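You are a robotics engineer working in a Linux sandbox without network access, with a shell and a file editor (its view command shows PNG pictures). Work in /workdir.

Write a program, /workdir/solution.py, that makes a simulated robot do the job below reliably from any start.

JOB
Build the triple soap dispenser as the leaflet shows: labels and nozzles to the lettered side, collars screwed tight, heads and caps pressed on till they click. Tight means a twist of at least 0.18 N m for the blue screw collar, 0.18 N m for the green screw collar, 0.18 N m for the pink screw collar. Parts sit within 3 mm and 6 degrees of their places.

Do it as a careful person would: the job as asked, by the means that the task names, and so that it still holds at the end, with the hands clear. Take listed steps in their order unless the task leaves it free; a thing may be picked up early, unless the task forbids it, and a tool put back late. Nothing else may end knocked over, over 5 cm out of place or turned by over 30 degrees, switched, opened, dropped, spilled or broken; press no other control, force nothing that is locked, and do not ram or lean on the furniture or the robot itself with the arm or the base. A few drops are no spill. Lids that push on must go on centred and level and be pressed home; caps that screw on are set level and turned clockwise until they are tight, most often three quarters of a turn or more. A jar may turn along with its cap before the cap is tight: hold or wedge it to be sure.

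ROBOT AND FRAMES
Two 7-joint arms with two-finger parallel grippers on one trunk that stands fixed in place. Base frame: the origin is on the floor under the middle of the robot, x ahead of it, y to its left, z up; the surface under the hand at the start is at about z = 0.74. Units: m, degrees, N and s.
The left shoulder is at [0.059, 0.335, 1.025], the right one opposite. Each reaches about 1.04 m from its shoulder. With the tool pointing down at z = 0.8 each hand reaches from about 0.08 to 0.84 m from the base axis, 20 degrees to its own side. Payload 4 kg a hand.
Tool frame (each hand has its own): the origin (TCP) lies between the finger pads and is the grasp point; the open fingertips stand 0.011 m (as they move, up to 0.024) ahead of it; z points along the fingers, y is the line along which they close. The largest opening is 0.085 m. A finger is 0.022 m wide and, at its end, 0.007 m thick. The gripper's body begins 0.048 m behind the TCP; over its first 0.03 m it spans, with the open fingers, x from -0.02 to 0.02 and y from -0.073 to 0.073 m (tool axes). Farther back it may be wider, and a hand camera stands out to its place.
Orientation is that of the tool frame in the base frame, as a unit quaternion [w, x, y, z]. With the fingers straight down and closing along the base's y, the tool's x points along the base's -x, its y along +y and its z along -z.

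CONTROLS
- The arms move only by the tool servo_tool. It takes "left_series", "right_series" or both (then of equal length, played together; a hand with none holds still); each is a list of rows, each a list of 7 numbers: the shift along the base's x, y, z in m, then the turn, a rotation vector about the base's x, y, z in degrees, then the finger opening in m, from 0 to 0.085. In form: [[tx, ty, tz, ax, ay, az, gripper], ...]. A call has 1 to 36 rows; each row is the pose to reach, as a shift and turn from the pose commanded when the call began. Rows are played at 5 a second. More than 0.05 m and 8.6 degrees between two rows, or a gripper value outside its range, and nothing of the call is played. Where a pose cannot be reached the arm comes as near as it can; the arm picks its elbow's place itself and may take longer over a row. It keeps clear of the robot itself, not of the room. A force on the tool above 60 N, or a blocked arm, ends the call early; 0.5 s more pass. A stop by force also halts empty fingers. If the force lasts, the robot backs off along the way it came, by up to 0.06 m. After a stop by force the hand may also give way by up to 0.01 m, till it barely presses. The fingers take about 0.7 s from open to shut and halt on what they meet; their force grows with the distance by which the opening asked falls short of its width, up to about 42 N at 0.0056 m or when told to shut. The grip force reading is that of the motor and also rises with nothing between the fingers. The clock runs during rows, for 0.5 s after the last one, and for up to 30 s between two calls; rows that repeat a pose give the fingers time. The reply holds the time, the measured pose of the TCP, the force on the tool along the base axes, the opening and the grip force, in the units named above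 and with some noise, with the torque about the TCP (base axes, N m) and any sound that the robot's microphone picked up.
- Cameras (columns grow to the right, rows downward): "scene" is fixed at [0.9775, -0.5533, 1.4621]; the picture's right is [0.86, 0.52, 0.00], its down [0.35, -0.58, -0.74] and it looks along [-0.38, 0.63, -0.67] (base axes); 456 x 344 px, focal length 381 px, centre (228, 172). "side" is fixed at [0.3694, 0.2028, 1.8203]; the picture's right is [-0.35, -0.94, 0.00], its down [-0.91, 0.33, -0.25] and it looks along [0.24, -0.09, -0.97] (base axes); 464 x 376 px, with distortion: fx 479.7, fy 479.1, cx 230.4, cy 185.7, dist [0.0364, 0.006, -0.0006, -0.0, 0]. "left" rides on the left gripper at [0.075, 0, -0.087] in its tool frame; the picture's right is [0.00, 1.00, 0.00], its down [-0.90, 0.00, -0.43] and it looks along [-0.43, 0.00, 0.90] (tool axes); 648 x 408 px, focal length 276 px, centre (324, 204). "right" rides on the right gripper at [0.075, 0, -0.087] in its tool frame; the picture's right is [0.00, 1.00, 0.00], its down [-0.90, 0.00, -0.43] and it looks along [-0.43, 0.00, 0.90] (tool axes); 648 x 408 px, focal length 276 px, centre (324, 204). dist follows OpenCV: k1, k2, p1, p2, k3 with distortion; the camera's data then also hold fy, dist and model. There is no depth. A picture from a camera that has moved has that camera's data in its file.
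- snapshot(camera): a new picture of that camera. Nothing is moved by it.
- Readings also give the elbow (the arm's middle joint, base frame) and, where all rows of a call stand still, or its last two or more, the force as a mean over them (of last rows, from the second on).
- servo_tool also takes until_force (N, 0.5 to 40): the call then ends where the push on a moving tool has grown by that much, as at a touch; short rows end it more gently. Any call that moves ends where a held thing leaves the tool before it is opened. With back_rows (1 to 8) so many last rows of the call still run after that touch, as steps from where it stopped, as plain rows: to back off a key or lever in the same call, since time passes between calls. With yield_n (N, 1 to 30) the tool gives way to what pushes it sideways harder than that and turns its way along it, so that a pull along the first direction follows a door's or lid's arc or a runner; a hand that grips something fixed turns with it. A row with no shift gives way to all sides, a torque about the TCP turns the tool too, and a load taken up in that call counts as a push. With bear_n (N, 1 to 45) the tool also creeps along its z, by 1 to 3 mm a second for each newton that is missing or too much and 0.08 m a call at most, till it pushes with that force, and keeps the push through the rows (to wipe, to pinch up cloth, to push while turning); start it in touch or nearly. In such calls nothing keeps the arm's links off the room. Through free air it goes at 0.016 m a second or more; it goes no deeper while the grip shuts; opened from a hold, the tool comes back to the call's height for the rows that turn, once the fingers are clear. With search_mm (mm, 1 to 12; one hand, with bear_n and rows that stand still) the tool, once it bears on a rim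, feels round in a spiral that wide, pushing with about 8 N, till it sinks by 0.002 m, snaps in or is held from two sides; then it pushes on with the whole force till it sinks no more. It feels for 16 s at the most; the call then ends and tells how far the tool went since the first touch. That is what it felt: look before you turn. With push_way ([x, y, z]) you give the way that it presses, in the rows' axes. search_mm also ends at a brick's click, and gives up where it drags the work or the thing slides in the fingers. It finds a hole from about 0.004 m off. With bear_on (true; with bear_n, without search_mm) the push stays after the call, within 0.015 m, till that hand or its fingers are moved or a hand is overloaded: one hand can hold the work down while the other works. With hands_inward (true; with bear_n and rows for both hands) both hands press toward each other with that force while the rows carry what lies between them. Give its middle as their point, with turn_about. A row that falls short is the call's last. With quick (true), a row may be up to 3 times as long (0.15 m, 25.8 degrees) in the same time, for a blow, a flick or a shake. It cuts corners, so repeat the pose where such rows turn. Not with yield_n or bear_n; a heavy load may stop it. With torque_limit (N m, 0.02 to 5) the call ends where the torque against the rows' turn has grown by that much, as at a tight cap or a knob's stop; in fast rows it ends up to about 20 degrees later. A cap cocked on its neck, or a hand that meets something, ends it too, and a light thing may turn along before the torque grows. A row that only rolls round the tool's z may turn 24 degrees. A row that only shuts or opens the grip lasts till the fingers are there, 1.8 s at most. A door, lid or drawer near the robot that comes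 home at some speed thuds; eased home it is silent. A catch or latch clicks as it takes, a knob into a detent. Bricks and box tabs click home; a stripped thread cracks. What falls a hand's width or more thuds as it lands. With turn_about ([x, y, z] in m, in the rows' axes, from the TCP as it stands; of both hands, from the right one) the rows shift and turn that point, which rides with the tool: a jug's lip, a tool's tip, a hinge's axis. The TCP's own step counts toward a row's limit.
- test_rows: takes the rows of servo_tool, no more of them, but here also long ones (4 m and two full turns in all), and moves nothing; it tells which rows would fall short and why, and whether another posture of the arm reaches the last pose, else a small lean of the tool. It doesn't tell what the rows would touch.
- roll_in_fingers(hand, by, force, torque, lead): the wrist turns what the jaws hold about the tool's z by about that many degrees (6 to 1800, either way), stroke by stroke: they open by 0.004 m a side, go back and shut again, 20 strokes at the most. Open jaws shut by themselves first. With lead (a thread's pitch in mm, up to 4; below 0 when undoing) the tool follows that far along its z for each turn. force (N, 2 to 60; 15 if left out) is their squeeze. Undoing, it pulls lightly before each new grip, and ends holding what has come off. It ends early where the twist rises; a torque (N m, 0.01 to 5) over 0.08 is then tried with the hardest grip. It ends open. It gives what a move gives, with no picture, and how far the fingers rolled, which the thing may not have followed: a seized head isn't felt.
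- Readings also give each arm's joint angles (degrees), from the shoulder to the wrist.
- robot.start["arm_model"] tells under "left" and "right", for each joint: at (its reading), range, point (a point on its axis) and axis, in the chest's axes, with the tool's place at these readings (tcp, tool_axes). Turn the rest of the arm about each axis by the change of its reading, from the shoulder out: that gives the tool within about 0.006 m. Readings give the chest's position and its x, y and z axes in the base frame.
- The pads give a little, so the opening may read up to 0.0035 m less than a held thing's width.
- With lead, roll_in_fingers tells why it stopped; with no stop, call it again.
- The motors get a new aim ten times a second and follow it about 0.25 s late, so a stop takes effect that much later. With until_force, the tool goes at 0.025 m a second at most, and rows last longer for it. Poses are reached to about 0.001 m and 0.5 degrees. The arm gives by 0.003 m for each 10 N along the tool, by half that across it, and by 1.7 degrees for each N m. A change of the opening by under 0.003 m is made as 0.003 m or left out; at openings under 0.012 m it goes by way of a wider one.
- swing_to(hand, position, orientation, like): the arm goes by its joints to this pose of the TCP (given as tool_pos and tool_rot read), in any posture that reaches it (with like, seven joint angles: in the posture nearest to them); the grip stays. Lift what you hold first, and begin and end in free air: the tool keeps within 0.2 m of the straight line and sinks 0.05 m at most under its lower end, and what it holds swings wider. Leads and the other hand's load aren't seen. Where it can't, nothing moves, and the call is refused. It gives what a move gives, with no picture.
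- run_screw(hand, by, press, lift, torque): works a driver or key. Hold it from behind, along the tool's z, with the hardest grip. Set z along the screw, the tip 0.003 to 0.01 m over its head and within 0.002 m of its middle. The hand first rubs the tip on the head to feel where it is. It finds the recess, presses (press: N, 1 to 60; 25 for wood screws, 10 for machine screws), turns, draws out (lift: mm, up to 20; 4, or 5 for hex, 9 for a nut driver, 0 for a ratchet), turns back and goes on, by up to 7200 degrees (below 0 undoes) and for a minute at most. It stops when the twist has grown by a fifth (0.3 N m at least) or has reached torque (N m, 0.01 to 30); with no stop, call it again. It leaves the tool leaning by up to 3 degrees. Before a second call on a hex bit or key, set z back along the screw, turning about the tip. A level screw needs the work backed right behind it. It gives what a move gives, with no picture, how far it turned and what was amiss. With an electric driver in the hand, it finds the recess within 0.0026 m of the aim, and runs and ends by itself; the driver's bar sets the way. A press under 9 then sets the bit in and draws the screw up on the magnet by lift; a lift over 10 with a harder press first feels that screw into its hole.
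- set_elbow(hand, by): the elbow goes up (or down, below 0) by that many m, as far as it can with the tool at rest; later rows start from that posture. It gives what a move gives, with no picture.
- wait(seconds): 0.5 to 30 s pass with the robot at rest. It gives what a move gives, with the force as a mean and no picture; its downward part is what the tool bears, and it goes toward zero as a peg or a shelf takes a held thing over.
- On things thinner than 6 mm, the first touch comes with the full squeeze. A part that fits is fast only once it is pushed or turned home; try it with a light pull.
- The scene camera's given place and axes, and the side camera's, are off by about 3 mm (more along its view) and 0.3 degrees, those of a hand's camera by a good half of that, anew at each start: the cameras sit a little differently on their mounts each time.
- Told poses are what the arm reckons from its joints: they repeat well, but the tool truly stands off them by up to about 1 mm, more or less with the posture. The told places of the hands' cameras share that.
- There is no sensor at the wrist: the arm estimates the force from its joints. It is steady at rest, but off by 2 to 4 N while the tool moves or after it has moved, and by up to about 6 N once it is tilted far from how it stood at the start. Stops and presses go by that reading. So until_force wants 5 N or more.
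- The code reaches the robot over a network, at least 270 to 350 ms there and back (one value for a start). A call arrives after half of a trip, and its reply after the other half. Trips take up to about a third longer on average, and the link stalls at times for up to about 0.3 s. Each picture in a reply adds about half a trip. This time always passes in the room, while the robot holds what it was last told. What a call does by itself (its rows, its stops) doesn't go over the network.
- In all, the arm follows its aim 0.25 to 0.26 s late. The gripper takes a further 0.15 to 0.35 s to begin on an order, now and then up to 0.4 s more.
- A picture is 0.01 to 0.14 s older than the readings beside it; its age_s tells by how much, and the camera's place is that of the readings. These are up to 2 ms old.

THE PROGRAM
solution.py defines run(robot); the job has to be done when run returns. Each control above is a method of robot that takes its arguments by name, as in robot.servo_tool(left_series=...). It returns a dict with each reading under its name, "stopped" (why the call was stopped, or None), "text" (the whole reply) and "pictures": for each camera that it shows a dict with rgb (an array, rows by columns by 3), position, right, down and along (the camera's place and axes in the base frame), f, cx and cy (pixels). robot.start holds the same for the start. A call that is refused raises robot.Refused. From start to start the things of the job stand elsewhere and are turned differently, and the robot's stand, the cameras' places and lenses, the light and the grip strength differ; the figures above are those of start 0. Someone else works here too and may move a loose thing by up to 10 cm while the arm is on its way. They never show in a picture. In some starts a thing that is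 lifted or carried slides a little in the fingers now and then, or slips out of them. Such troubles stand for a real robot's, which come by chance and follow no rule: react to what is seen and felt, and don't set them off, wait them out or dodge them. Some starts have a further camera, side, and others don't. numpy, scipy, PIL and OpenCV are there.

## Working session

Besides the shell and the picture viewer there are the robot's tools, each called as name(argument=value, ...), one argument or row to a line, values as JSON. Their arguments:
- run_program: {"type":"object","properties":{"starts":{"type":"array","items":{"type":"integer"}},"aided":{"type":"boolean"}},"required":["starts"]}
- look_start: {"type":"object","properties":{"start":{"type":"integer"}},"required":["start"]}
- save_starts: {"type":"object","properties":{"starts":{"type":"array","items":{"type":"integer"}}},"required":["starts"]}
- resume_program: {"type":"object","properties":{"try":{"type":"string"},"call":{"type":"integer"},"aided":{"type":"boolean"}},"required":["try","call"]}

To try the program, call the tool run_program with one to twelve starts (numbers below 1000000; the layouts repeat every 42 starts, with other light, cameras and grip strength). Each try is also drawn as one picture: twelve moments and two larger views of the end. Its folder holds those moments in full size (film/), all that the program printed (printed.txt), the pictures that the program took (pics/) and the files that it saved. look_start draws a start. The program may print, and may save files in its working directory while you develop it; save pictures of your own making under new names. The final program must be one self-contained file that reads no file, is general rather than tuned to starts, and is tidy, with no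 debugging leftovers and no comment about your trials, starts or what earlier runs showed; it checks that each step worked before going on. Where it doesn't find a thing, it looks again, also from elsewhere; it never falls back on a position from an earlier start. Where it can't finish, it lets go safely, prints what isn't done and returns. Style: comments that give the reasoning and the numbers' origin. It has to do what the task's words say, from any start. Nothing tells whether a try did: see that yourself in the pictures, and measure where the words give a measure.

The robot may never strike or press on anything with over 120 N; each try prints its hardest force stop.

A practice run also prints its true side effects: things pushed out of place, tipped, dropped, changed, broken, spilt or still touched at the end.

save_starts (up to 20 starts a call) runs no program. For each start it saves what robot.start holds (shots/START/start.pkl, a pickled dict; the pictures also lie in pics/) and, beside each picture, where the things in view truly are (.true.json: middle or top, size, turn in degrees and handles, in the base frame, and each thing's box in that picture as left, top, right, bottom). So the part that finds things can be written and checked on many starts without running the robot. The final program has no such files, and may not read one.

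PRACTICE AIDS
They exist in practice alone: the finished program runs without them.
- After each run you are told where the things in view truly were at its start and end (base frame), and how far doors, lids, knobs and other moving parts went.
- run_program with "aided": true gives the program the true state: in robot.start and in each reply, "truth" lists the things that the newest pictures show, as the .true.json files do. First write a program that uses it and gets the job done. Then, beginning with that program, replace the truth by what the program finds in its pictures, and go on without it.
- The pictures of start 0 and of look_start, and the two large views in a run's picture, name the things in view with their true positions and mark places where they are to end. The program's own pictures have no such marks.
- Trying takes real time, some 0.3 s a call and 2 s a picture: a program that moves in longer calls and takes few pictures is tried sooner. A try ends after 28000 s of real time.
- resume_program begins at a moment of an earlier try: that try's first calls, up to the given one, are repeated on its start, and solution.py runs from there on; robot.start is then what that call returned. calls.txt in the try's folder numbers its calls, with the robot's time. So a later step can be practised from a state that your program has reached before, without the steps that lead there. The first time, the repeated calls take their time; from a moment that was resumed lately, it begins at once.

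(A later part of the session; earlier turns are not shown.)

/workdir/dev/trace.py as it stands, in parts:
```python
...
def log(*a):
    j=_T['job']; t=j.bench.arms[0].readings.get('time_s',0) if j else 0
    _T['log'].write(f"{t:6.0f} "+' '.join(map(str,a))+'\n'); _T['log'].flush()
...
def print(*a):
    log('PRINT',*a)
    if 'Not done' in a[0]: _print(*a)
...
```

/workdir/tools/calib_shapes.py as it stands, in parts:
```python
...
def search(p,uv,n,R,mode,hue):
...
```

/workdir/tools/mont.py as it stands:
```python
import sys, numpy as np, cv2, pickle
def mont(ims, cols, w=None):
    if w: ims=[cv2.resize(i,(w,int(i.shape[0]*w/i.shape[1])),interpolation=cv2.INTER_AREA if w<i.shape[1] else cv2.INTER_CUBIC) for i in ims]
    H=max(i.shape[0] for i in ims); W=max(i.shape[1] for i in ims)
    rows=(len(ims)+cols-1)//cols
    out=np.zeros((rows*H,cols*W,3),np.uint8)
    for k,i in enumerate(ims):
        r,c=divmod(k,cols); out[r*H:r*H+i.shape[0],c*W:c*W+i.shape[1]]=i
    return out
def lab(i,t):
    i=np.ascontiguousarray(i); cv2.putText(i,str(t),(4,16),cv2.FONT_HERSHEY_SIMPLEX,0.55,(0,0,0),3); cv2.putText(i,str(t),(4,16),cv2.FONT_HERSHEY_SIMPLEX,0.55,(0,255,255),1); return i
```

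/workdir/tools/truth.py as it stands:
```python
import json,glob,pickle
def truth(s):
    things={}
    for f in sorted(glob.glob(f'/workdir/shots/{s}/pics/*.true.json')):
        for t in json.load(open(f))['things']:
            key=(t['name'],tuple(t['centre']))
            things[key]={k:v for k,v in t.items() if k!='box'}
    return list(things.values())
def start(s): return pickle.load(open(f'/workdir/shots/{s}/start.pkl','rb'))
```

```bash
cd /workdir && export OMP_NUM_THREADS=1 OPENBLAS_NUM_THREADS=1 && O=1 python3 tools/showviews.py runs/040_start151 57 58 62 67 2>&1 | tail -3; cat tools/showviews.py; cat src/g_arm.py
```

```text
    D=load_run(sys.argv[1]); ims=[]
  File "<string>", line 36, in load_run
IndexError: list index out of range
exec(open('/workdir/tools/lib.py').read())
D=load_run(sys.argv[1]); ims=[]
for n in sys.argv[2:]:
    v=view_of(D[int(n)]); im=overlay(v,(v.parts+v.held)*int(os.environ.get('O',0)),zoom=1)
    ims.append(lab(im,n))
    if os.environ.get('T'): print(n,[(t['name'],t['centre'],t['tilt']) for t in v.truth if os.environ['T'] in t['name']])
cv2.imwrite('/workdir/view/held.png',np.vstack([np.hstack((ims+[0*ims[0]]*3)[k:k+2]) for k in range(0,len(ims),2)]))
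# ------------------------------------------------------------------------------------------------
# The arms
# ------------------------------------------------------------------------------------------------

OPEN = 0.085
WRIST_BEHIND = 0.3095   # wrist centre behind the TCP; this and the links' lengths are from arm_model
UPPER_ARM, FOREARM = 0.42, 0.314
WALL = 0.56             # for the wrist: a wall stands at y = 0.68
CEILING = 1.02          # for the TCP: the wrist stands 0.38 m higher, and a shelf hangs at 1.41
REACH = (0.29, 0.715)   # shoulder to wrist with the elbow bent by 135 and by 26 degrees (limits: 145, 2)
FULL_REACH = 0.73       # with 12 degrees, only to get hold of a part
ROLL = (10.0, 310.0)    # see Arm.roll; the last joint's +-175 degrees less room for the elbow's swing
PARK = {"left": (0.45, 0.48, 1.02), "right": (0.40, -0.60, 1.02)}       # out of the other arm's way
CLEARING = {"left": (0.38, 0.13, 1.0), "right": (0.38, -0.54, 1.0)}     # with room for a swing of the joints
POINT_DOWN = np.diag([-1.0, 1.0, -1.0])


class Setback(Exception):
    """Something did not go as planned; the step may be tried again."""


class Surprise(Setback):
    """What was met or seen suggests that the stand may have been moved."""


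class Stuck(Exception):
    """The step cannot be done."""


def tool_pose(at, yaw, tilt=0.0):
    """Fingers down, closing along a level line. The camera looks toward `yaw`, and `tilt` swings
    the fingertips that way too."""
    return frame(at, turn((0, 0, yaw)) @ turn((0, -tilt, 0)) @ POINT_DOWN)


def tool_yaw(pose):
    return math.degrees(math.atan2(-pose[0, 1], pose[1, 1]))


def tool_tilt(pose):
    return math.degrees(math.atan2(-pose[2, 0], -pose[2, 2]))


def plumb(pose):
    """The same tool pose without its tilt."""
    return tool_pose(pose[:3, 3], tool_yaw(pose))


class Arm:
    def __init__(self, robot, side, readings):
        self.robot, self.side, self.readings = robot, side, readings
        self.sign = 1.0 if side == "left" else -1.0
        self.shoulder = np.add(robot.start["arm_model"][side]["point"][1], robot.start["chest position"])
        self.opening = OPEN             # the commanded opening
        # The camera's pose in the tool frame. Its told place wanders by a millimetre round the tool's
        # as that turns, so it is read only once, and then calibrated.
        told = robot.start["pictures"][side]
        axes = Rotation.from_matrix(np.transpose([told["right"], told["down"], told["along"]]))
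        self.mount = inverse(self.pose) @ frame(told["position"], axes.as_matrix())
        self.load = None                # the part in the fingers
        self.grip = None                # its pose in the tool frame, as last seen
        self.seat = None                # the same as it was taken, or after its last slide
        self.clicked = False            # whether the part being fitted has snapped in
        self.shunned = []               # tool poses at which something went wrong
        self.view = None                # its camera's last picture

    # -- readings --------------------------------------------------------------------------------

    @property
    def pose(self):
        w, x, y, z = self.readings[self.side + "_tool_rot"]
        return frame(self.readings[self.side + "_tool_pos"], Rotation.from_quat([x, y, z, w]).as_matrix())

    @property
    def width(self):
        return self.readings[self.side + "_grip_width"]

    @property
    def force(self):
        return np.array(self.readings[self.side + "_wrist_force"])

    @property
    def twist(self):
        """The torque on the tool about the vertical; positive while it turns something clockwise."""
        return self.readings[self.side + "_torque"][2]

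    def holds(self, kind):
        """The pads give by up to 3.5 mm."""
        return self.opening == 0 and -0.0045 < self.width - kind.width < 0.003

    # -- what it can reach -----------------------------------------------------------------------

    def wrist(self, pose):
        return pose[:3, 3] - WRIST_BEHIND * pose[:3, 2]

    def bearing(self, point):
        return math.degrees(math.atan2(point[1] - self.shoulder[1], point[0] - self.shoulder[0]))

    def roll(self, pose, near=160.0):
        """How far the tool is turned away from looking straight out from the shoulder, which is
        where the last joint has its dead sector: each arm can only turn one way round from there."""
        return near + wrap(self.sign * (tool_yaw(pose) - self.bearing(self.wrist(pose))) - near)

    def stretch(self, pose):
        return length(self.wrist(pose) - self.shoulder)

    def bend(self, pose):
        """The angle of the wrist with the elbow straight above the line from the shoulder, and how much
        of that is downward: without it the wrist would flip, which the arm avoids by swinging its elbow."""
        arm = self.wrist(pose) - self.shoulder
        inner = math.acos(np.clip((arm @ arm + FOREARM ** 2 - UPPER_ARM ** 2) / (2 * length(arm) * FOREARM), -1, 1))
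        slope = math.atan2(arm[2], length(arm[:2])) - inner
        forearm, down = (np.array([*unit(arm[:2]) * math.cos(angle), math.sin(angle)])
                         for angle in (slope, slope - math.pi / 2))
        return angle_between(forearm, pose[:3, 2]), 90 - angle_between(down, pose[:3, 2])

    def bends_well(self, pose):
        """The wrist bends by up to 117 degrees."""
        bend, down = self.bend(pose)
        return bend < 110 and down > 12

    def berth(self, pose):
        """How far the wrist stays from the other arm as that is parked, seen from above."""
        shoulder = self.shoulder[:2] * (1, -1)
        other, wrist = PARK["right" if self.sign > 0 else "left"][:2] - shoulder, self.wrist(pose)[:2] - shoulder
        return length(wrist - other * min(max(wrist @ other / (other @ other), 0), 1))

    def reaches(self, pose, limit=REACH[1]):
        """The wrist is 0.12 m thick, and a steep tilt takes up some of the last joint's range."""
        spare = max(0.0, 150 - lean_of(pose))
        return (REACH[0] <= self.stretch(pose) <= limit and ROLL[0] + spare <= self.roll(pose) <= ROLL[1] - spare
                and self.bends_well(pose) and self.wrist(pose)[1] < WALL and self.berth(pose) > 0.13)

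    def mishaps(self, pose):
        """How often something went wrong at about this pose."""
        return sum(length(pose[:2, 3] - other[:2, 3]) < 0.04 and length(turn_between(pose, other)) < 25
                   for other in self.shunned)

    def within_reach(self, pose, limit=REACH[1]):
        """The pose, moved level toward or away from the shoulder as far as the elbow needs."""
        arm = self.wrist(pose) - self.shoulder
        wanted = np.clip(length(arm), REACH[0], limit)
        flat = math.sqrt(max(wanted ** 2 - arm[2] ** 2, 0.01))
        return shifted(pose, *(arm[:2] * (flat / length(arm[:2]) - 1)))

    def above(self, pose, height):
        """This much higher, and drawn in if the arm would otherwise be stretched more than it is there."""
        return self.within_reach(shifted(pose, z=height), max(REACH[1], self.stretch(pose)))

    def facing(self, at, roll, tilt=0.0):
        """The tool at this point, turned by `roll` from looking straight out."""
        return tool_pose(at, self.bearing(at) + self.sign * roll, tilt)

    # -- moving ----------------------------------------------------------------------------------

    def path(self, goals, step=0.04):
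        """Poses along straight lines from the present pose, turning the way round that the last
        joint allows, by 8 of the 8.6 degrees that a row may have. That joint reads about 160 less the roll."""
        poses, start = [], self.pose
        roll = self.roll(start, 160 - self.readings[self.side + "_joint angles"][6])
        for goal in goals:
            spin = wrap(tool_yaw(goal) - tool_yaw(start))
            swing = wrap(self.bearing(self.wrist(goal)) - self.bearing(self.wrist(start)))
            if abs(spin - swing) > 15:
                spin += 360 * round((self.sign * (self.roll(goal) - roll) + swing - spin) / 360)
            rest = turn_between(start, upright(0, 0, 0, -spin) @ goal)
            shift = goal[:3, 3] - start[:3, 3]
            count = max(1, math.ceil(length(shift) / step), math.ceil((abs(spin) + length(rest)) / 8))
            for t in np.arange(1, count) / count:
                pose = frame(start[:3, 3] + t * shift, turn((0, 0, t * spin)) @ turn(t * rest) @ start[:3, :3])
                poses.append(self.within_reach(pose) if abs(spin) > 15 else pose)
            poses.append(goal)
            start, roll = goal, roll + self.sign * (spin - swing)
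        return [pose for last, goal in zip([self.pose] + poses, poses) for pose in self._split(last, goal)]

    @staticmethod
    def _split(start, goal):
        """Keeps a row under its limit of 0.05 m."""
        shift, spin = goal[:3, 3] - start[:3, 3], turn_between(start, goal)
        count = math.ceil(length(shift) / 0.048)
        return [frame(start[:3, 3] + t * shift, turn(t * spin) @ start[:3, :3])
                for t in np.arange(1, count) / count] + [goal]

    def rows(self, poses, start):
        return [[*map(float, pose[:3, 3] - start[:3, 3]), *map(float, turn_between(start, pose)),
                 float(self.opening)] for pose in poses]

    def call(self, control, **arguments):
        reply = getattr(self.robot, control)(**arguments)
        self.readings.update(reply)
        self.clicked = (self.clicked or "heard: snap" in reply["text"]) and "heard: pop" not in reply["text"]
        return reply

    def play(self, poses, **options):
        """Runs the poses as rows and gives the last reply. Rows count from the commanded pose, which
        is not told; counting from the measured one makes each move correct the one before."""
        start = self.pose
        for first in range(0, len(poses), 20):      # 20 rows of 8 degrees stay short of half a turn
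            part = poses[first:first + 20]
            reply = self.call("servo_tool", **{self.side + "_series": self.rows(part, start)}, **options)
            if reply["stopped"] or self.miss(part[-1]) > 0.03:
                break
            start = part[-1]
        return reply

    def miss(self, goal):
        """How far the tool is from the goal, with a degree counted as 2 mm."""
        return max(length(self.pose[:3, 3] - goal[:3, 3]), 0.002 * length(turn_between(self.pose, goal)))

    def move(self, *goals, step=0.04, within=0.004, if_needed=False):
        """Through free air, by way of each goal, to `within` of the last. Where the arm cannot get
        there, it goes back the way it came, though not down."""
        if if_needed and self.miss(goals[-1]) <= within:
            return
        poses = self.path(goals, step)
        route = [self.pose] + poses
        for _ in range(3):
            stopped = self.play(poses + poses[-1:])["stopped"]
            if stopped:
                raise Surprise(stopped)
            if self.miss(route[-1]) <= within:
                return
            self.raise_elbow()
            reached = len(route) - 1 - int(np.argmin([self.miss(pose) for pose in route[::-1]]))
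            poses = self.path(route[reached + 1:] or route[-1:], step)
        if self.miss(route[-1]) > 0.006:
            self.shunned.append(route[-1])
            way_back = [self.above(pose, max(0.0, self.pose[2, 3] - pose[2, 3])) for pose in route[reached::-1]]
            self.play(self.path(way_back))
            raise Setback("the arm fell short")

    def feel_to(self, goal, force=10, step=0.01):
        """Slowly along a straight line; tells whether it touched something on the way. The force
        reading wanders by up to 4 N while the arm moves."""
        return bool(self.play(self.path([goal], step) + [goal], until_force=force)["stopped"])

    def descend(self, goal, within=0.001):
        """Down among the parts, where nothing should be in the way."""
        self.move(self.above(goal, self.pose[2, 3] - goal[2, 3]), within=0.002, if_needed=True)
        if self.feel_to(goal):
            self.shunned.append(goal)
            raise Surprise("something is in the way of the hand")
        self.move(goal, step=0.005, within=within, if_needed=True)

    def rise(self, height):
        """Straight up to this height of the TCP. An empty hand that cannot get there loses its tilt."""
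        goal = shifted(self.pose, z=height - self.pose[2, 3])
        try:
            if height > self.pose[2, 3] + 0.002:
                self.move(self.within_reach(goal), step=0.02, within=0.006)
        except Setback:
            if self.load or lean_of(goal) > 170:
                raise
            self.move(self.within_reach(plumb(goal)), step=0.02, within=0.02)

    def press(self, forces, idle):
        """Bears straight down with one force after the other until the part snaps in, then eases off.
        The arm gives unevenly, and the side force that this brings jams the part. So each round yields
        to it, as counted from the `idle` reading, by the 0.25 mm a newton that arm and pads give."""
        start = self.pose[2, 3]

        def bear(force):
            aside = np.clip(0.00025 * (self.force - idle), -0.002, 0.002) * (1, 1, 0)
            self.play([shifted(self.pose, *aside)] * 6, bear_n=force, push_way=[0, 0, -1])
            log("bear", force, np.round(aside[:2] * 1e3, 1), np.round(self.force - idle, 1), round((start - self.pose[2, 3]) * 1e3, 1), self.clicked)

        for force in forces:
            if not self.clicked and start - self.pose[2, 3] < 0.003:        # further down, the pads are sliding
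                bear(force)
        bear(6)

    def look(self):
        self.call("wait", seconds=0.5)      # the arm creeps on by 0.3 mm after a move
        self.view = View(self.robot.snapshot(camera=self.side)["pictures"][self.side], self)
        return self.view

    def set_fingers(self, opening):
        self.opening = float(np.clip(opening, 0, OPEN))
        self.play([self.pose])

    def park(self):
        """Out on its own side, yet far enough from the shoulder that the upper arm leans forward."""
        goal = self.facing(PARK[self.side], np.clip(self.roll(self.pose), 90, 230))
        if length(self.pose[:3, 3] - goal[:3, 3]) > 0.02:
            self.move(shifted(self.pose, z=max(0.0, 0.95 - self.pose[2, 3])), goal)

    def raise_elbow(self):
        """Under a tilted tool the elbow drifts sideways, toward the wall or the robot's head."""
        line, elbow = (point - self.shoulder for point in (self.wrist(self.pose), self.readings[self.side + "_elbow"]))
        if abs(np.cross(line, elbow)[2]) > 0.1 * length(line[:2]):
            self.call("set_elbow", hand=self.side, by=0.2)

    def untwist(self):
        """Turning the tool swings the elbow round, and once the upper arm leans back or the wrist has
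        flipped the arm cannot find its way out again. So it is then swung into a plain posture, with
        the elbow up, away from wall and shelf."""
        joints = self.readings[self.side + "_joint angles"]
        if joints[1] > 3 and abs(joints[2]) < 75 and abs(joints[4]) < 100 and joints[5] > 0:
            return
        goal = self.facing(CLEARING[self.side], np.clip(self.roll(self.pose), 110, 230))
        self.rise(0.96)
        self.play(self.path([plumb(frame(goal[:3, 3], self.pose[:3, :3]))]))
        x, y, z, w = map(float, Rotation.from_matrix(goal[:3, :3]).as_quat())
        with contextlib.suppress(self.robot.Refused):       # it then works on as it is
            self.call("swing_to", hand=self.side, position=list(CLEARING[self.side]), orientation=[w, x, y, z],
                      like=[-self.sign * self.bearing(goal[:3, 3]), 12, 0, 100, 0, 70, 175 - self.roll(goal)])
```

```bash
cd /workdir && export OMP_NUM_THREADS=1 OPENBLAS_NUM_THREADS=1 && cat tools/lib.py; O=1 python3 tools/showviews.py 040_start151 57 58 62 67 2>&1 | tail -3
```

```text
import sys,time,glob,pickle,os; sys.path.insert(0,'/workdir/tools')
from truth import *
from mont import *
VERB=[0]
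def log(*a):
    if VERB[0]: print('    ',*a)
for f in sorted(glob.glob('/workdir/'+os.environ.get('SRC','src')+'/*.py'))+['/workdir/dev/truthworld.py']: exec(compile(open(f).read(),f,'exec'))
NOMINAL=frame((0.075,0,-0.087),turn((-20,-20,88.33)))
class FakeArm:
    def __init__(s): s.mount=NOMINAL.copy(); s.load=None
def mkview(p,arms):
    a=arms.setdefault(p['side'],FakeArm()); a.pose=p['tool']; a.width=p['width']; v=View(p,a); v.raw=p['rgb']; v.side=p['side']; v.tag=p.get('tag'); return v
def survey(s):
    d=pickle.load(open(glob.glob(f'/workdir/runs/018_start{s}/survey.pkl')[0],'rb')); arms={}
    V=[mkview(p,arms) for p in d['pics'] if p['side']!='scene']
    return V,arms,parts_from_truth(truth(s))
SS=[0,5,7,10,14,19,23,24,29,33,37,41]
def overlay(v,parts,focus=None,half=None,zoom=3,others=None,reach=0.002):
    im=np.uint8(np.clip(v.rgb*165,0,255))[...,::-1]
    if focus is None: x0=y0=0; x1,y1=v.size
    else:
        c=v.project(np.array([focus]))[0][0]; x0,y0=int(c[0]-half),int(c[1]-half); x1,y1=x0+2*half,y0+2*half
    M=np.array([[zoom,0,-x0*zoom+(zoom-1)/2],[0,zoom,-y0*zoom+(zoom-1)/2]],float)
    out=cv2.warpAffine(np.ascontiguousarray(im),M,(int((x1-x0)*zoom),int((y1-y0)*zoom)),flags=cv2.INTER_CUBIC)
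    for p in parts:
        if p.kind is TRESTLE: continue
        e=Edges(p,v,reach,parts if others is None else others)
        if len(e.off)==0: continue
        px=v.project(e.points)[0]@M[:,:2].T+M[:,2]
        for q,o,w in zip(px,e.off,e.weight):
            cv2.circle(out,(int(q[0]*16),int(q[1]*16)),20,(0,255,0) if abs(o)<1 and w>.3 else (0,255,255) if w<=.3 else (0,0,255),-1,cv2.LINE_AA,4)
    return out
KINDS={'bottle':BOTTLE,'yoke':YOKE,'cap':CAP,'insert':INSERT,'collar':COLLAR,'head':HEAD,'stand':STAND,'rack':RACK,'rest':TRESTLE}
def kind_of(n): return KINDS[n.split()[-1]]
def load_run(path):
    out=[]; f=open(glob.glob('/workdir/runs/'+path+'/views.pkl')[0],'rb')
    while True:
        try: out.append(pickle.load(f))
        except Exception: return out
def view_of(d):
    a=FakeArm(); a.mount=d['mount'] if d['mount'][0,3]>0.05 else NOMINAL@d['mount']; a.pose=d['tool']; a.width=d['width']
    if d['load']: a.load=Part(d['load'][0],kind_of(d['load'][0]),None,d['load'][1]); a.grip=d['load'][2]
    p=dict(d); p['rgb']=cv2.imdecode(np.frombuffer(d['png'],np.uint8),1); v=View(p,a); v.raw=p['rgb']; v.n=d['n']; v.tag=d['tag']; v.side=d['side']; v.truth=d['truth']
    v.parts=[Part(n,kind_of(n),pose,c) for n,c,pose,f in d['parts']]; v.fitted=[q for q,e in zip(v.parts,d['parts']) if e[3]]
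    return v
```

View /workdir/view/held.png

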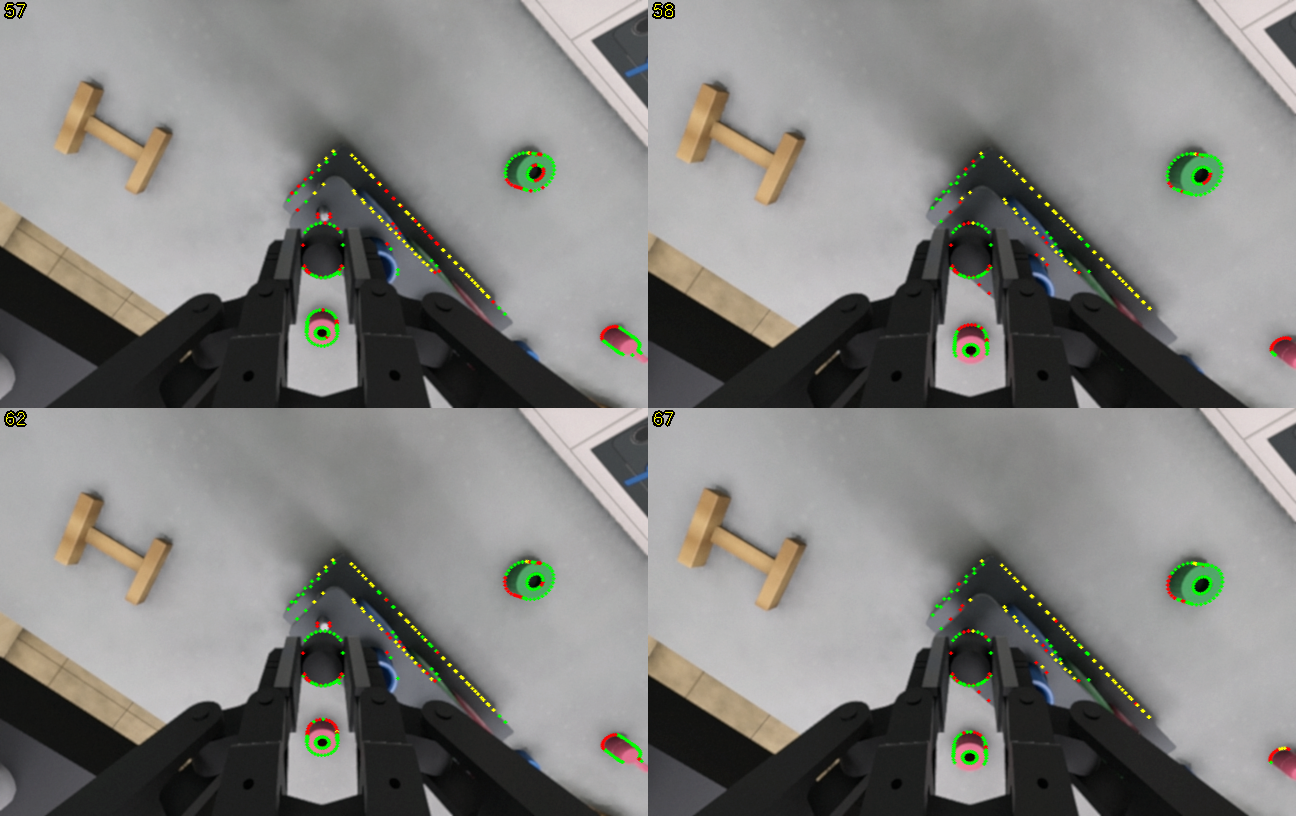

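```bash
cd /workdir && grep -n "mishaps\|shunned" src/*.py | cut -c1-170; python3 - <<'E'
import glob,re
rows=[]
for f in sorted(glob.glob('runs/03[2-9]_*/log.txt')+glob.glob('runs/04*/log.txt')):
    bears=[];top=False;tilt=None
    for l in open(f):
        w=l.split()
        if len(w)<2: continue
        if w[1]=='TAKE': bears=[];top=False; m=re.search(r'tilt (-?\d+) (-?\d+)',l); tilt=m.group(2)
        if w[1]=='TOP': top=w[2];bears=[]
        if w[1]=='bear' and w[2]!='6': bears.append((int(w[2]),float(w[-2])))
        if w[1]=='FITTED' and 'head' in l and bears:
            rows.append((bool(top),w[-1],bears[-1][0],bears[-1][1],float(w[-2]),top or tilt,f[5:17]))
import collections,numpy as np
g=collections.defaultdict(list)
for r in rows: g[r[:3]].append(r)
for k in sorted(g): print(k,len(g[k]),' '.join(f"{r[4]:+.1f}({r[3]:.1f})" for r in g[k]))
E
```

```text
src/g_arm.py:64:        self.shunned = []               # tool poses at which something went wrong
src/g_arm.py:134:    def mishaps(self, pose):
src/g_arm.py:137:                   for other in self.shunned)
src/g_arm.py:227:            self.shunned.append(route[-1])
src/g_arm.py:241:            self.shunned.append(goal)
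src/h_plan.py:119:    return (4 * (1 - room / 0.02) ** 2 + ((180 - lean_of(tool)) / 28) ** 2 + 4 * arm.mishaps(tool)
src/i_bench.py:111:                if roomy and arm.reaches(tool) and not arm.mishaps(tool):
src/j_job.py:272:            arm.shunned.append(arm.pose)
src/j_job.py:392:        arm.shunned.append(arm.pose)
(False, 'False', 26) 1 +0.9(3.8)
(False, 'False', 30) 14 -7.5(4.0) +2.1(2.3) -3.8(0.5) -5.2(0.7) +1.8(0.4) +2.4(3.7) +1.7(0.6) +3.3(3.1) -1.5(0.6) +0.4(1.1) +6.1(1.2) +1.1(1.7) +4.9(4.6) -2.5(2.4)
(False, 'True', 14) 1 +0.9(1.3)
(False, 'True', 18) 8 -0.0(1.1) -0.6(1.8) -0.2(1.7) -0.4(1.2) -0.4(1.4) +1.2(1.8) -1.0(1.6) +0.7(1.4)
(False, 'True', 22) 6 +0.1(1.4) +0.1(1.3) -0.3(1.9) +0.6(1.7) +1.4(1.5) +0.0(1.8)
(False, 'True', 26) 11 -0.0(1.9) -0.1(1.6) -0.9(1.7) +0.5(1.4) +0.3(2.4) +1.2(1.6) +1.3(1.7) +1.1(1.1) +0.4(1.5) -1.4(1.7) -0.8(1.6)
(False, 'True', 30) 14 -0.4(2.0) -1.3(2.4) -1.0(1.6) +1.5(4.5) -0.5(1.5) -0.9(1.2) +1.0(1.9) +1.0(2.5) +0.5(1.6) +1.3(3.8) +0.9(1.3) -0.8(1.4) +0.7(1.8) -0.7(2.9)
(True, 'False', 45) 1 +3.7(1.5)
(True, 'True', 34) 7 +4.1(1.5) +1.3(1.3) +3.4(1.6) +1.4(1.5) -1.5(1.7) +0.7(1.6) -3.9(1.2)
(True, 'True', 40) 1 +1.7(0.8)
```

```bash
cd /workdir && cat src/h_plan.py
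```

```text
# ------------------------------------------------------------------------------------------------
# Choosing grips and routes. A hold is the tool's pose in the frame of the part that it grips.
# Costs are in made-up units, of which a tilt of 20 degrees or a gap of only 10 mm counts as one.
# ------------------------------------------------------------------------------------------------

TILTS = (0, 10, -10, 20, -20, 30, -30, 38, -38, 45, -45)        # a tilted tool reaches farther
RELEASE = 0.008     # how far the fingers open to let go: clear of the part, yet of its neighbours too


def table_gaps(tool, opening):
    """How high each of the gripper's boxes is above the table."""
    up = (tool[2, 0], -abs(tool[2, 1]), tool[2, 2])
    return tool[2, 3] - TABLE + (gripper_boxes(opening) * up).min(axis=1).sum(axis=1)


def clearance(tool, opening, cloud):
    """The gripper's least distance from the points, up to 2 cm."""
    boxes = gripper_boxes(opening)
    points = carry(inverse(tool), cloud)
    points[:, 1] = np.abs(points[:, 1])
    x, y, z = points.T
    points = points[(y < 0.1) & (z < 0.045) & (np.abs(x) < np.where(z < -0.055, 0.12, 0.04))]   # the rest is 2 cm off
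    gaps = np.maximum(np.maximum(boxes[:, :1] - points, points - boxes[:, 1:]), 0)
    return math.sqrt((gaps ** 2).sum(axis=2).min(initial=0.02 ** 2))


def nearby(cloud, point):
    """The points that a gripper at this point could come near: within a cone that opens upward."""
    rise = cloud[:, 2] - point[2]
    return cloud[(rise > -0.04) & (np.hypot(*(cloud[:, :2] - point[:2]).T) < 0.19 + 1.3 * rise)]


def tool_on(kind, yaw, tilt, along=0.0, raised=0.0):
    """A hold from the part's top. A tilt lowers one corner of the 22 mm wide fingertips."""
    height = kind.low + raised + kind.bite * math.cos(math.radians(tilt)) + 0.011 * abs(math.sin(math.radians(tilt)))
    return tool_pose((along / 1e3, 0, height), yaw, tilt) @ frame((0, 0, kind.bite - fingertips(kind.width)))


def suits(kind, hold):
    """Whether the fingers miss all else of the part: its nozzle, flange or shoulders."""
    return clearance(hold, kind.width + RELEASE, kind.cloud) > 0.0015


@functools.lru_cache(maxsize=None)
def standing_holds(kind):
    """The holds from the part's top, with their costs. The yoke is taken 4 mm higher where it lies on the table."""
    holds = [(abs(along) / 40 + raised / 0.004, tool_on(kind, yaw, tilt, along, raised))
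             for yaw in kind.facets for along in kind.flats or (0,)
             for tilt in TILTS for raised in ((0, 0.004) if kind.flats else (0,))]
    return [(cost, hold) for cost, hold in holds if suits(kind, hold)]


def squared(grip, kind):
    """The part's pose in the tool frame once the pads have centred it and laid it along their faces."""
    point, line = carry(grip, (0, 0, kind.span.mean())), grip[:3, 1 if kind.flats else 2]
    along = Rotation.align_vectors([line * ((0, 1, 0) if kind.flats else (1, 0, 1))], [line])[0].as_matrix()
    return frame(point * (1, 0, 1), along) @ frame(-point) @ grip


def turned_down(hold, lean, yaw=0.0):
    """The tool's attitude when it has swung the part about the closing line to this lean."""
    return tool_pose((0, 0, 0), yaw, tool_tilt(hold) - math.copysign(lean, tool_tilt(hold)))


def fallen_holds(part, lean, cramped=False):
    """The holds, with their costs, that swing a fallen part to this lean. The gripper tilts by 45
    degrees toward its camera and 60 away before it meets the table, so a quarter turn is shared
    between taking and setting down. The pads are placed to have much of the part between them,
    yet to leave it little to fall when the fingertips are down on the table. Where it is `cramped`,
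    holds with the pads off to either side, or with less of the part between them, are offered too.
    A head that falls more than 5 mm catches its nozzle on a finger and tumbles."""
    kind, holds = part.kind, []
    tips = fingertips(kind.width)
    aside, bite = np.mgrid[-14:15:2, -2:23:2].reshape(2, -1) / 1e3
    shifts = np.column_stack([aside, 0 * aside, bite - tips])
    axis = np.outer(np.arange(*kind.span, 0.001), (0, 0, 1))
    uphill = math.degrees(math.atan2(part.pose[2, 1], part.pose[2, 0]))
    for yaw, tilt in itertools.product(uphill + np.arange(0, 360, 15), np.arange(-180, 180, 7.5)):
        centred = tool_pose((0, 0, kind.span.mean()), yaw, tilt)
        taking, setting = part.pose @ centred, turned_down(centred, lean)
        if abs(taking[2, 1]) > 0.26 or not all(-47 < tool_tilt(tool) < 62 for tool in (taking, setting)):
            continue
        x, _, z = np.moveaxis(carry(inverse(centred), axis) - shifts[:, None], -1, 0)
        contact = ((np.abs(x) < 0.01) & (z < tips - 0.001) & (z > tips - 0.035)).sum(axis=1)       # in mm
        gap = table_gaps(taking, kind.width + 0.012).min() + shifts @ taking[2, :3]
        fall = (carry(setting @ inverse(centred), kind.cloud)[:, 2].min() - TABLE + 0.002
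                - table_gaps(setting, kind.width).min() - shifts @ setting[2, :3])
        cost = (np.maximum(fall, 0) / (0.001 if kind is HEAD and lean < 45 else 0.003) + np.maximum(13 - contact, 0) / 2
                + np.maximum(0.004 - gap, 0) / 0.002 + np.abs(aside) / 0.02)
        cost[(contact < 5) | (gap < 0.002) | (fall > 0.02)] = np.inf
        groups = (np.digitize(aside, (-0.005, 0.005)) + 3 * (contact < 10)) * cramped
        for group in np.unique(groups):
            ranked = ((cost[k] + 10 * abs(taking[2, 1]), centred @ frame(shifts[k]))
                      for k in np.argsort(cost) if groups[k] == group and cost[k] < np.inf)
            holds += itertools.islice((entry for entry in ranked if suits(kind, entry[1])), 1)
    return holds


def resting(kind, hold, lean, xy, yaw):
    """The pose of a held part at this lean and spot, lowered till it or the fingertips meet the table."""
    tool = turned_down(hold, lean, yaw)
    pose = tool @ inverse(hold)
    gap = min(carry(pose, kind.cloud)[:, 2].min() - TABLE, table_gaps(tool, kind.width).min() - 0.002)
    return shifted(pose, *(xy - carry(pose, kind.middle)[:2]), -gap)


def pose_cost(arm, tool, opening, cloud, least):
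    """What speaks against bringing the tool down there: little room, a tilt, and nearness to any of the
    limits in Arm.reaches. It is infinite if it cannot be done, or only with less room than `least`."""
    gaps = table_gaps(tool, opening)
    if gaps[0] < 0.001 or not arm.reaches(tool, FULL_REACH):
        return math.inf
    room = gaps[2:].min()
    for height in (0, 0.03, 0.06):
        room = min(room, clearance(arm.above(tool, height), opening, cloud))
        if room < least:
            return math.inf
    top = shifted(tool, z=0.1)
    return (4 * (1 - room / 0.02) ** 2 + ((180 - lean_of(tool)) / 28) ** 2 + 4 * arm.mishaps(tool)
            + (max(0.0, arm.stretch(top) - 0.68) / 0.024) ** 2 + max(0.0, 0.36 - arm.stretch(tool)) / 0.04
            + max(0.0, 30 - arm.bend(tool)[1]) / 8 + max(0.0, arm.bend(top)[0] - 90) / 10
            + max(0.0, 0.22 - arm.berth(tool)) / 0.03 + max(0.0, arm.wrist(tool)[1] - WALL + 0.08) / 0.02)


def best_touch(arms, point, cloud, shift=(0, 0, 0)):
    """The cost, the arm and the tool's pose for bearing on a point with the shut fingertips, or with
    their lowest edge, and for moving on from there by `shift`."""
    cloud, options = nearby(cloud, point), []
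    for arm, yaw, tilt in itertools.product(arms, range(0, 360, 15), TILTS):
        tool = tool_pose(point, yaw, tilt) @ frame((-0.011 * np.sign(tilt), 0, -fingertips(0)))
        cost = abs(tilt) / 10 + pose_cost(arm, tool, 0.0, cloud, 0.003)
        if cost < math.inf and np.any(shift):
            cost += pose_cost(arm, shifted(tool, *shift), 0.0, cloud, 0.003)
        options.append((cost, arm, tool))
    return min(options, key=lambda option: option[0])


class Plan:
    """One way to carry a part: the arm, its hold, how wide the fingers may open on the way in, and
    the part's pose at the far end."""

    def __init__(self, cost, part, arm, hold, opening, end=None):
        self.cost, self.part, self.arm, self.hold, self.opening, self.end = cost, part, arm, hold, opening, end


def cheapest(plans):
    return min(filter(None, plans), key=lambda plan: plan.cost, default=None)


def takings(arms, part, holds, cloud):
    """The plans, as yet without an end, to take the part by one of these holds. The fingers come down
    12 mm to either side of it, or closer where it is tight."""
    kind, plans = part.kind, []
    cloud = nearby(cloud, carry(part.pose, (0, 0, kind.low)))
    for arm, (cost, hold) in itertools.product(arms, holds):
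        for spare, extra in ((0.024, 0.0), (0.012, 1.0), (0.007, 3.0)):
            extra += pose_cost(arm, part.pose @ hold, kind.width + spare, cloud, 0.003)
            if extra < math.inf:
                plans.append(Plan(cost + extra, part, arm, hold, kind.width + spare))
            if extra < 3:
                break
    return plans


def best_plan(plans, ends_for, cloud, lift, wanted=lambda end: True):
    """The cheapest of these plans together with one of the ends_for(hold) that is wanted, or None.
    The tool must be able to come straight down there from `lift` above."""
    best, clouds = None, {}
    for plan in sorted(plans, key=lambda plan: plan.cost):
        if best and plan.cost >= best.cost:
            break
        arm, kind, ends = plan.arm, plan.part.kind, []
        for end in ends_for(plan.hold):
            tool = end @ plan.hold
            if not (arm.reaches(tool) and arm.reaches(shifted(tool, z=lift))):
                continue
            spot = tuple(np.round(tool[:3, 3] / 0.02) * 0.02)
            if spot not in clouds:
                clouds[spot] = nearby(cloud, np.array(spot))
            start = plan.part.pose @ plan.hold
            ends.append((plan.cost + pose_cost(arm, tool, kind.width + RELEASE, clouds[spot], 0.0015)
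                         + abs(arm.roll(start) - arm.roll(tool)) / 300 + 2 * length(tool[:2, 3] - start[:2, 3]), end))
        for cost, end in sorted(ends, key=lambda entry: entry[0]):
            if cost < (best.cost if best else math.inf) and wanted(end):
                best = Plan(cost, plan.part, arm, plan.hold, plan.opening, end)
    return best


class Skyline:
    """How high the hand and its load have to be over each spot: 2 cm above the floor, or above
    whatever stands within 1.5 cm of it."""
    GROUND = Ground((-0.1, -1.0, 1.3, 1.0), 0.005)

    def __init__(self, cloud, floor):
        self.heights = np.full(self.GROUND.shape, floor, np.float32)
        np.maximum.at(self.heights, self.GROUND.cells(cloud[:, :2]), cloud[:, 2])
        self.heights = cv2.dilate(self.heights, disc(7)) + 0.02

    def lifts(self, arm, tools):
        """How much higher each of these tool poses has to be; below 0 if it could be lower. A bottle
        gets 12 mm more, since it can slide by 24 mm before its neck leaves the pads."""
        points = []
        for box in gripper_boxes(max(arm.width, arm.opening)):
            axes = [np.linspace(low, high, math.ceil((high - low) / 0.02) + 1) for low, high in box.T]
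            half = np.stack(np.meshgrid(*axes), axis=-1).reshape(-1, 3)
            points += [half, half * (1, -1, 1)]
        if arm.load:
            points.append(carry(arm.grip, arm.load.kind.cloud - (0, 0, 0.012 if arm.load.kind is BOTTLE else 0)))
        points = np.concatenate(points)
        bodies = (carry(tool, points) for tool in tools)
        return np.array([(self.heights[self.GROUND.cells(body[:, :2])] - body[:, 2]).max() for body in bodies])


class Route:
    """The poses, 3 cm apart, from where the arm is by way of the goals, each as high as the skyline
    demands. A `low` route also sinks as far as that allows. `excess` is what the ceiling cuts off."""

    def __init__(self, arm, goals, skyline, low):
        self.arm, self.skyline, self.plain = arm, skyline, [arm.pose] + arm.path(goals, 0.03)
        given = np.array([pose[2, 3] for pose in self.plain])
        needed = given + np.maximum(skyline.lifts(arm, self.plain), -1.0 if low else 0.0)
        self.excess = np.maximum(needed - CEILING, 0).sum()
        needed[[0, -1]] = np.maximum(needed, given)[[0, -1]]
        # The arm cuts corners, so it climbs a row early, and by 3 cm a row at most.
        apart = np.abs(np.subtract.outer(*[np.arange(len(given))] * 2))
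        heights = np.minimum((needed - 0.03 * np.maximum(apart - 1, 0)).max(axis=1), CEILING)
        self.poses = [shifted(pose, z=lift) for pose, lift in zip(self.plain, heights - given)]

    def risk(self, room):
        """Grows with the length, and with the chance that the load would end off the open table if it
        fell: it then goes on by about 2 cm and 0.7 times the height that it fell from."""
        kind = self.arm.load.kind
        places = np.array([carry(pose @ self.arm.grip, kind.middle) for pose in self.poses])
        falls = np.maximum(places[:, 2] - kind.middle[2] - TABLE, 0)
        return (0.01 + np.exp(-room.free(places[:, :2]) / (0.02 + 0.7 * falls))).sum()

    def bows(self):
        """The low routes that bow out from this one, by up to 14 cm, and that the arm follows easily."""
        arm, span = self.arm, length(self.plain[-1][:2, 3] - self.plain[0][:2, 3])
        shares = np.sin(np.linspace(0, math.pi, len(self.plain))) ** 0.7
        for depth, way in itertools.product([depth for depth in (0.07, 0.14) if depth < span], range(0, 360, 45)):
            goals = [shifted(pose, *share * depth * heading(way)) for pose, share in zip(self.plain[1:], shares[1:])]
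            route = Route(arm, goals, self.skyline, True)
            if not route.excess and all(arm.reaches(pose) and arm.stretch(pose) > 0.36 for pose in route.poses[2:-2]):
                yield route
```

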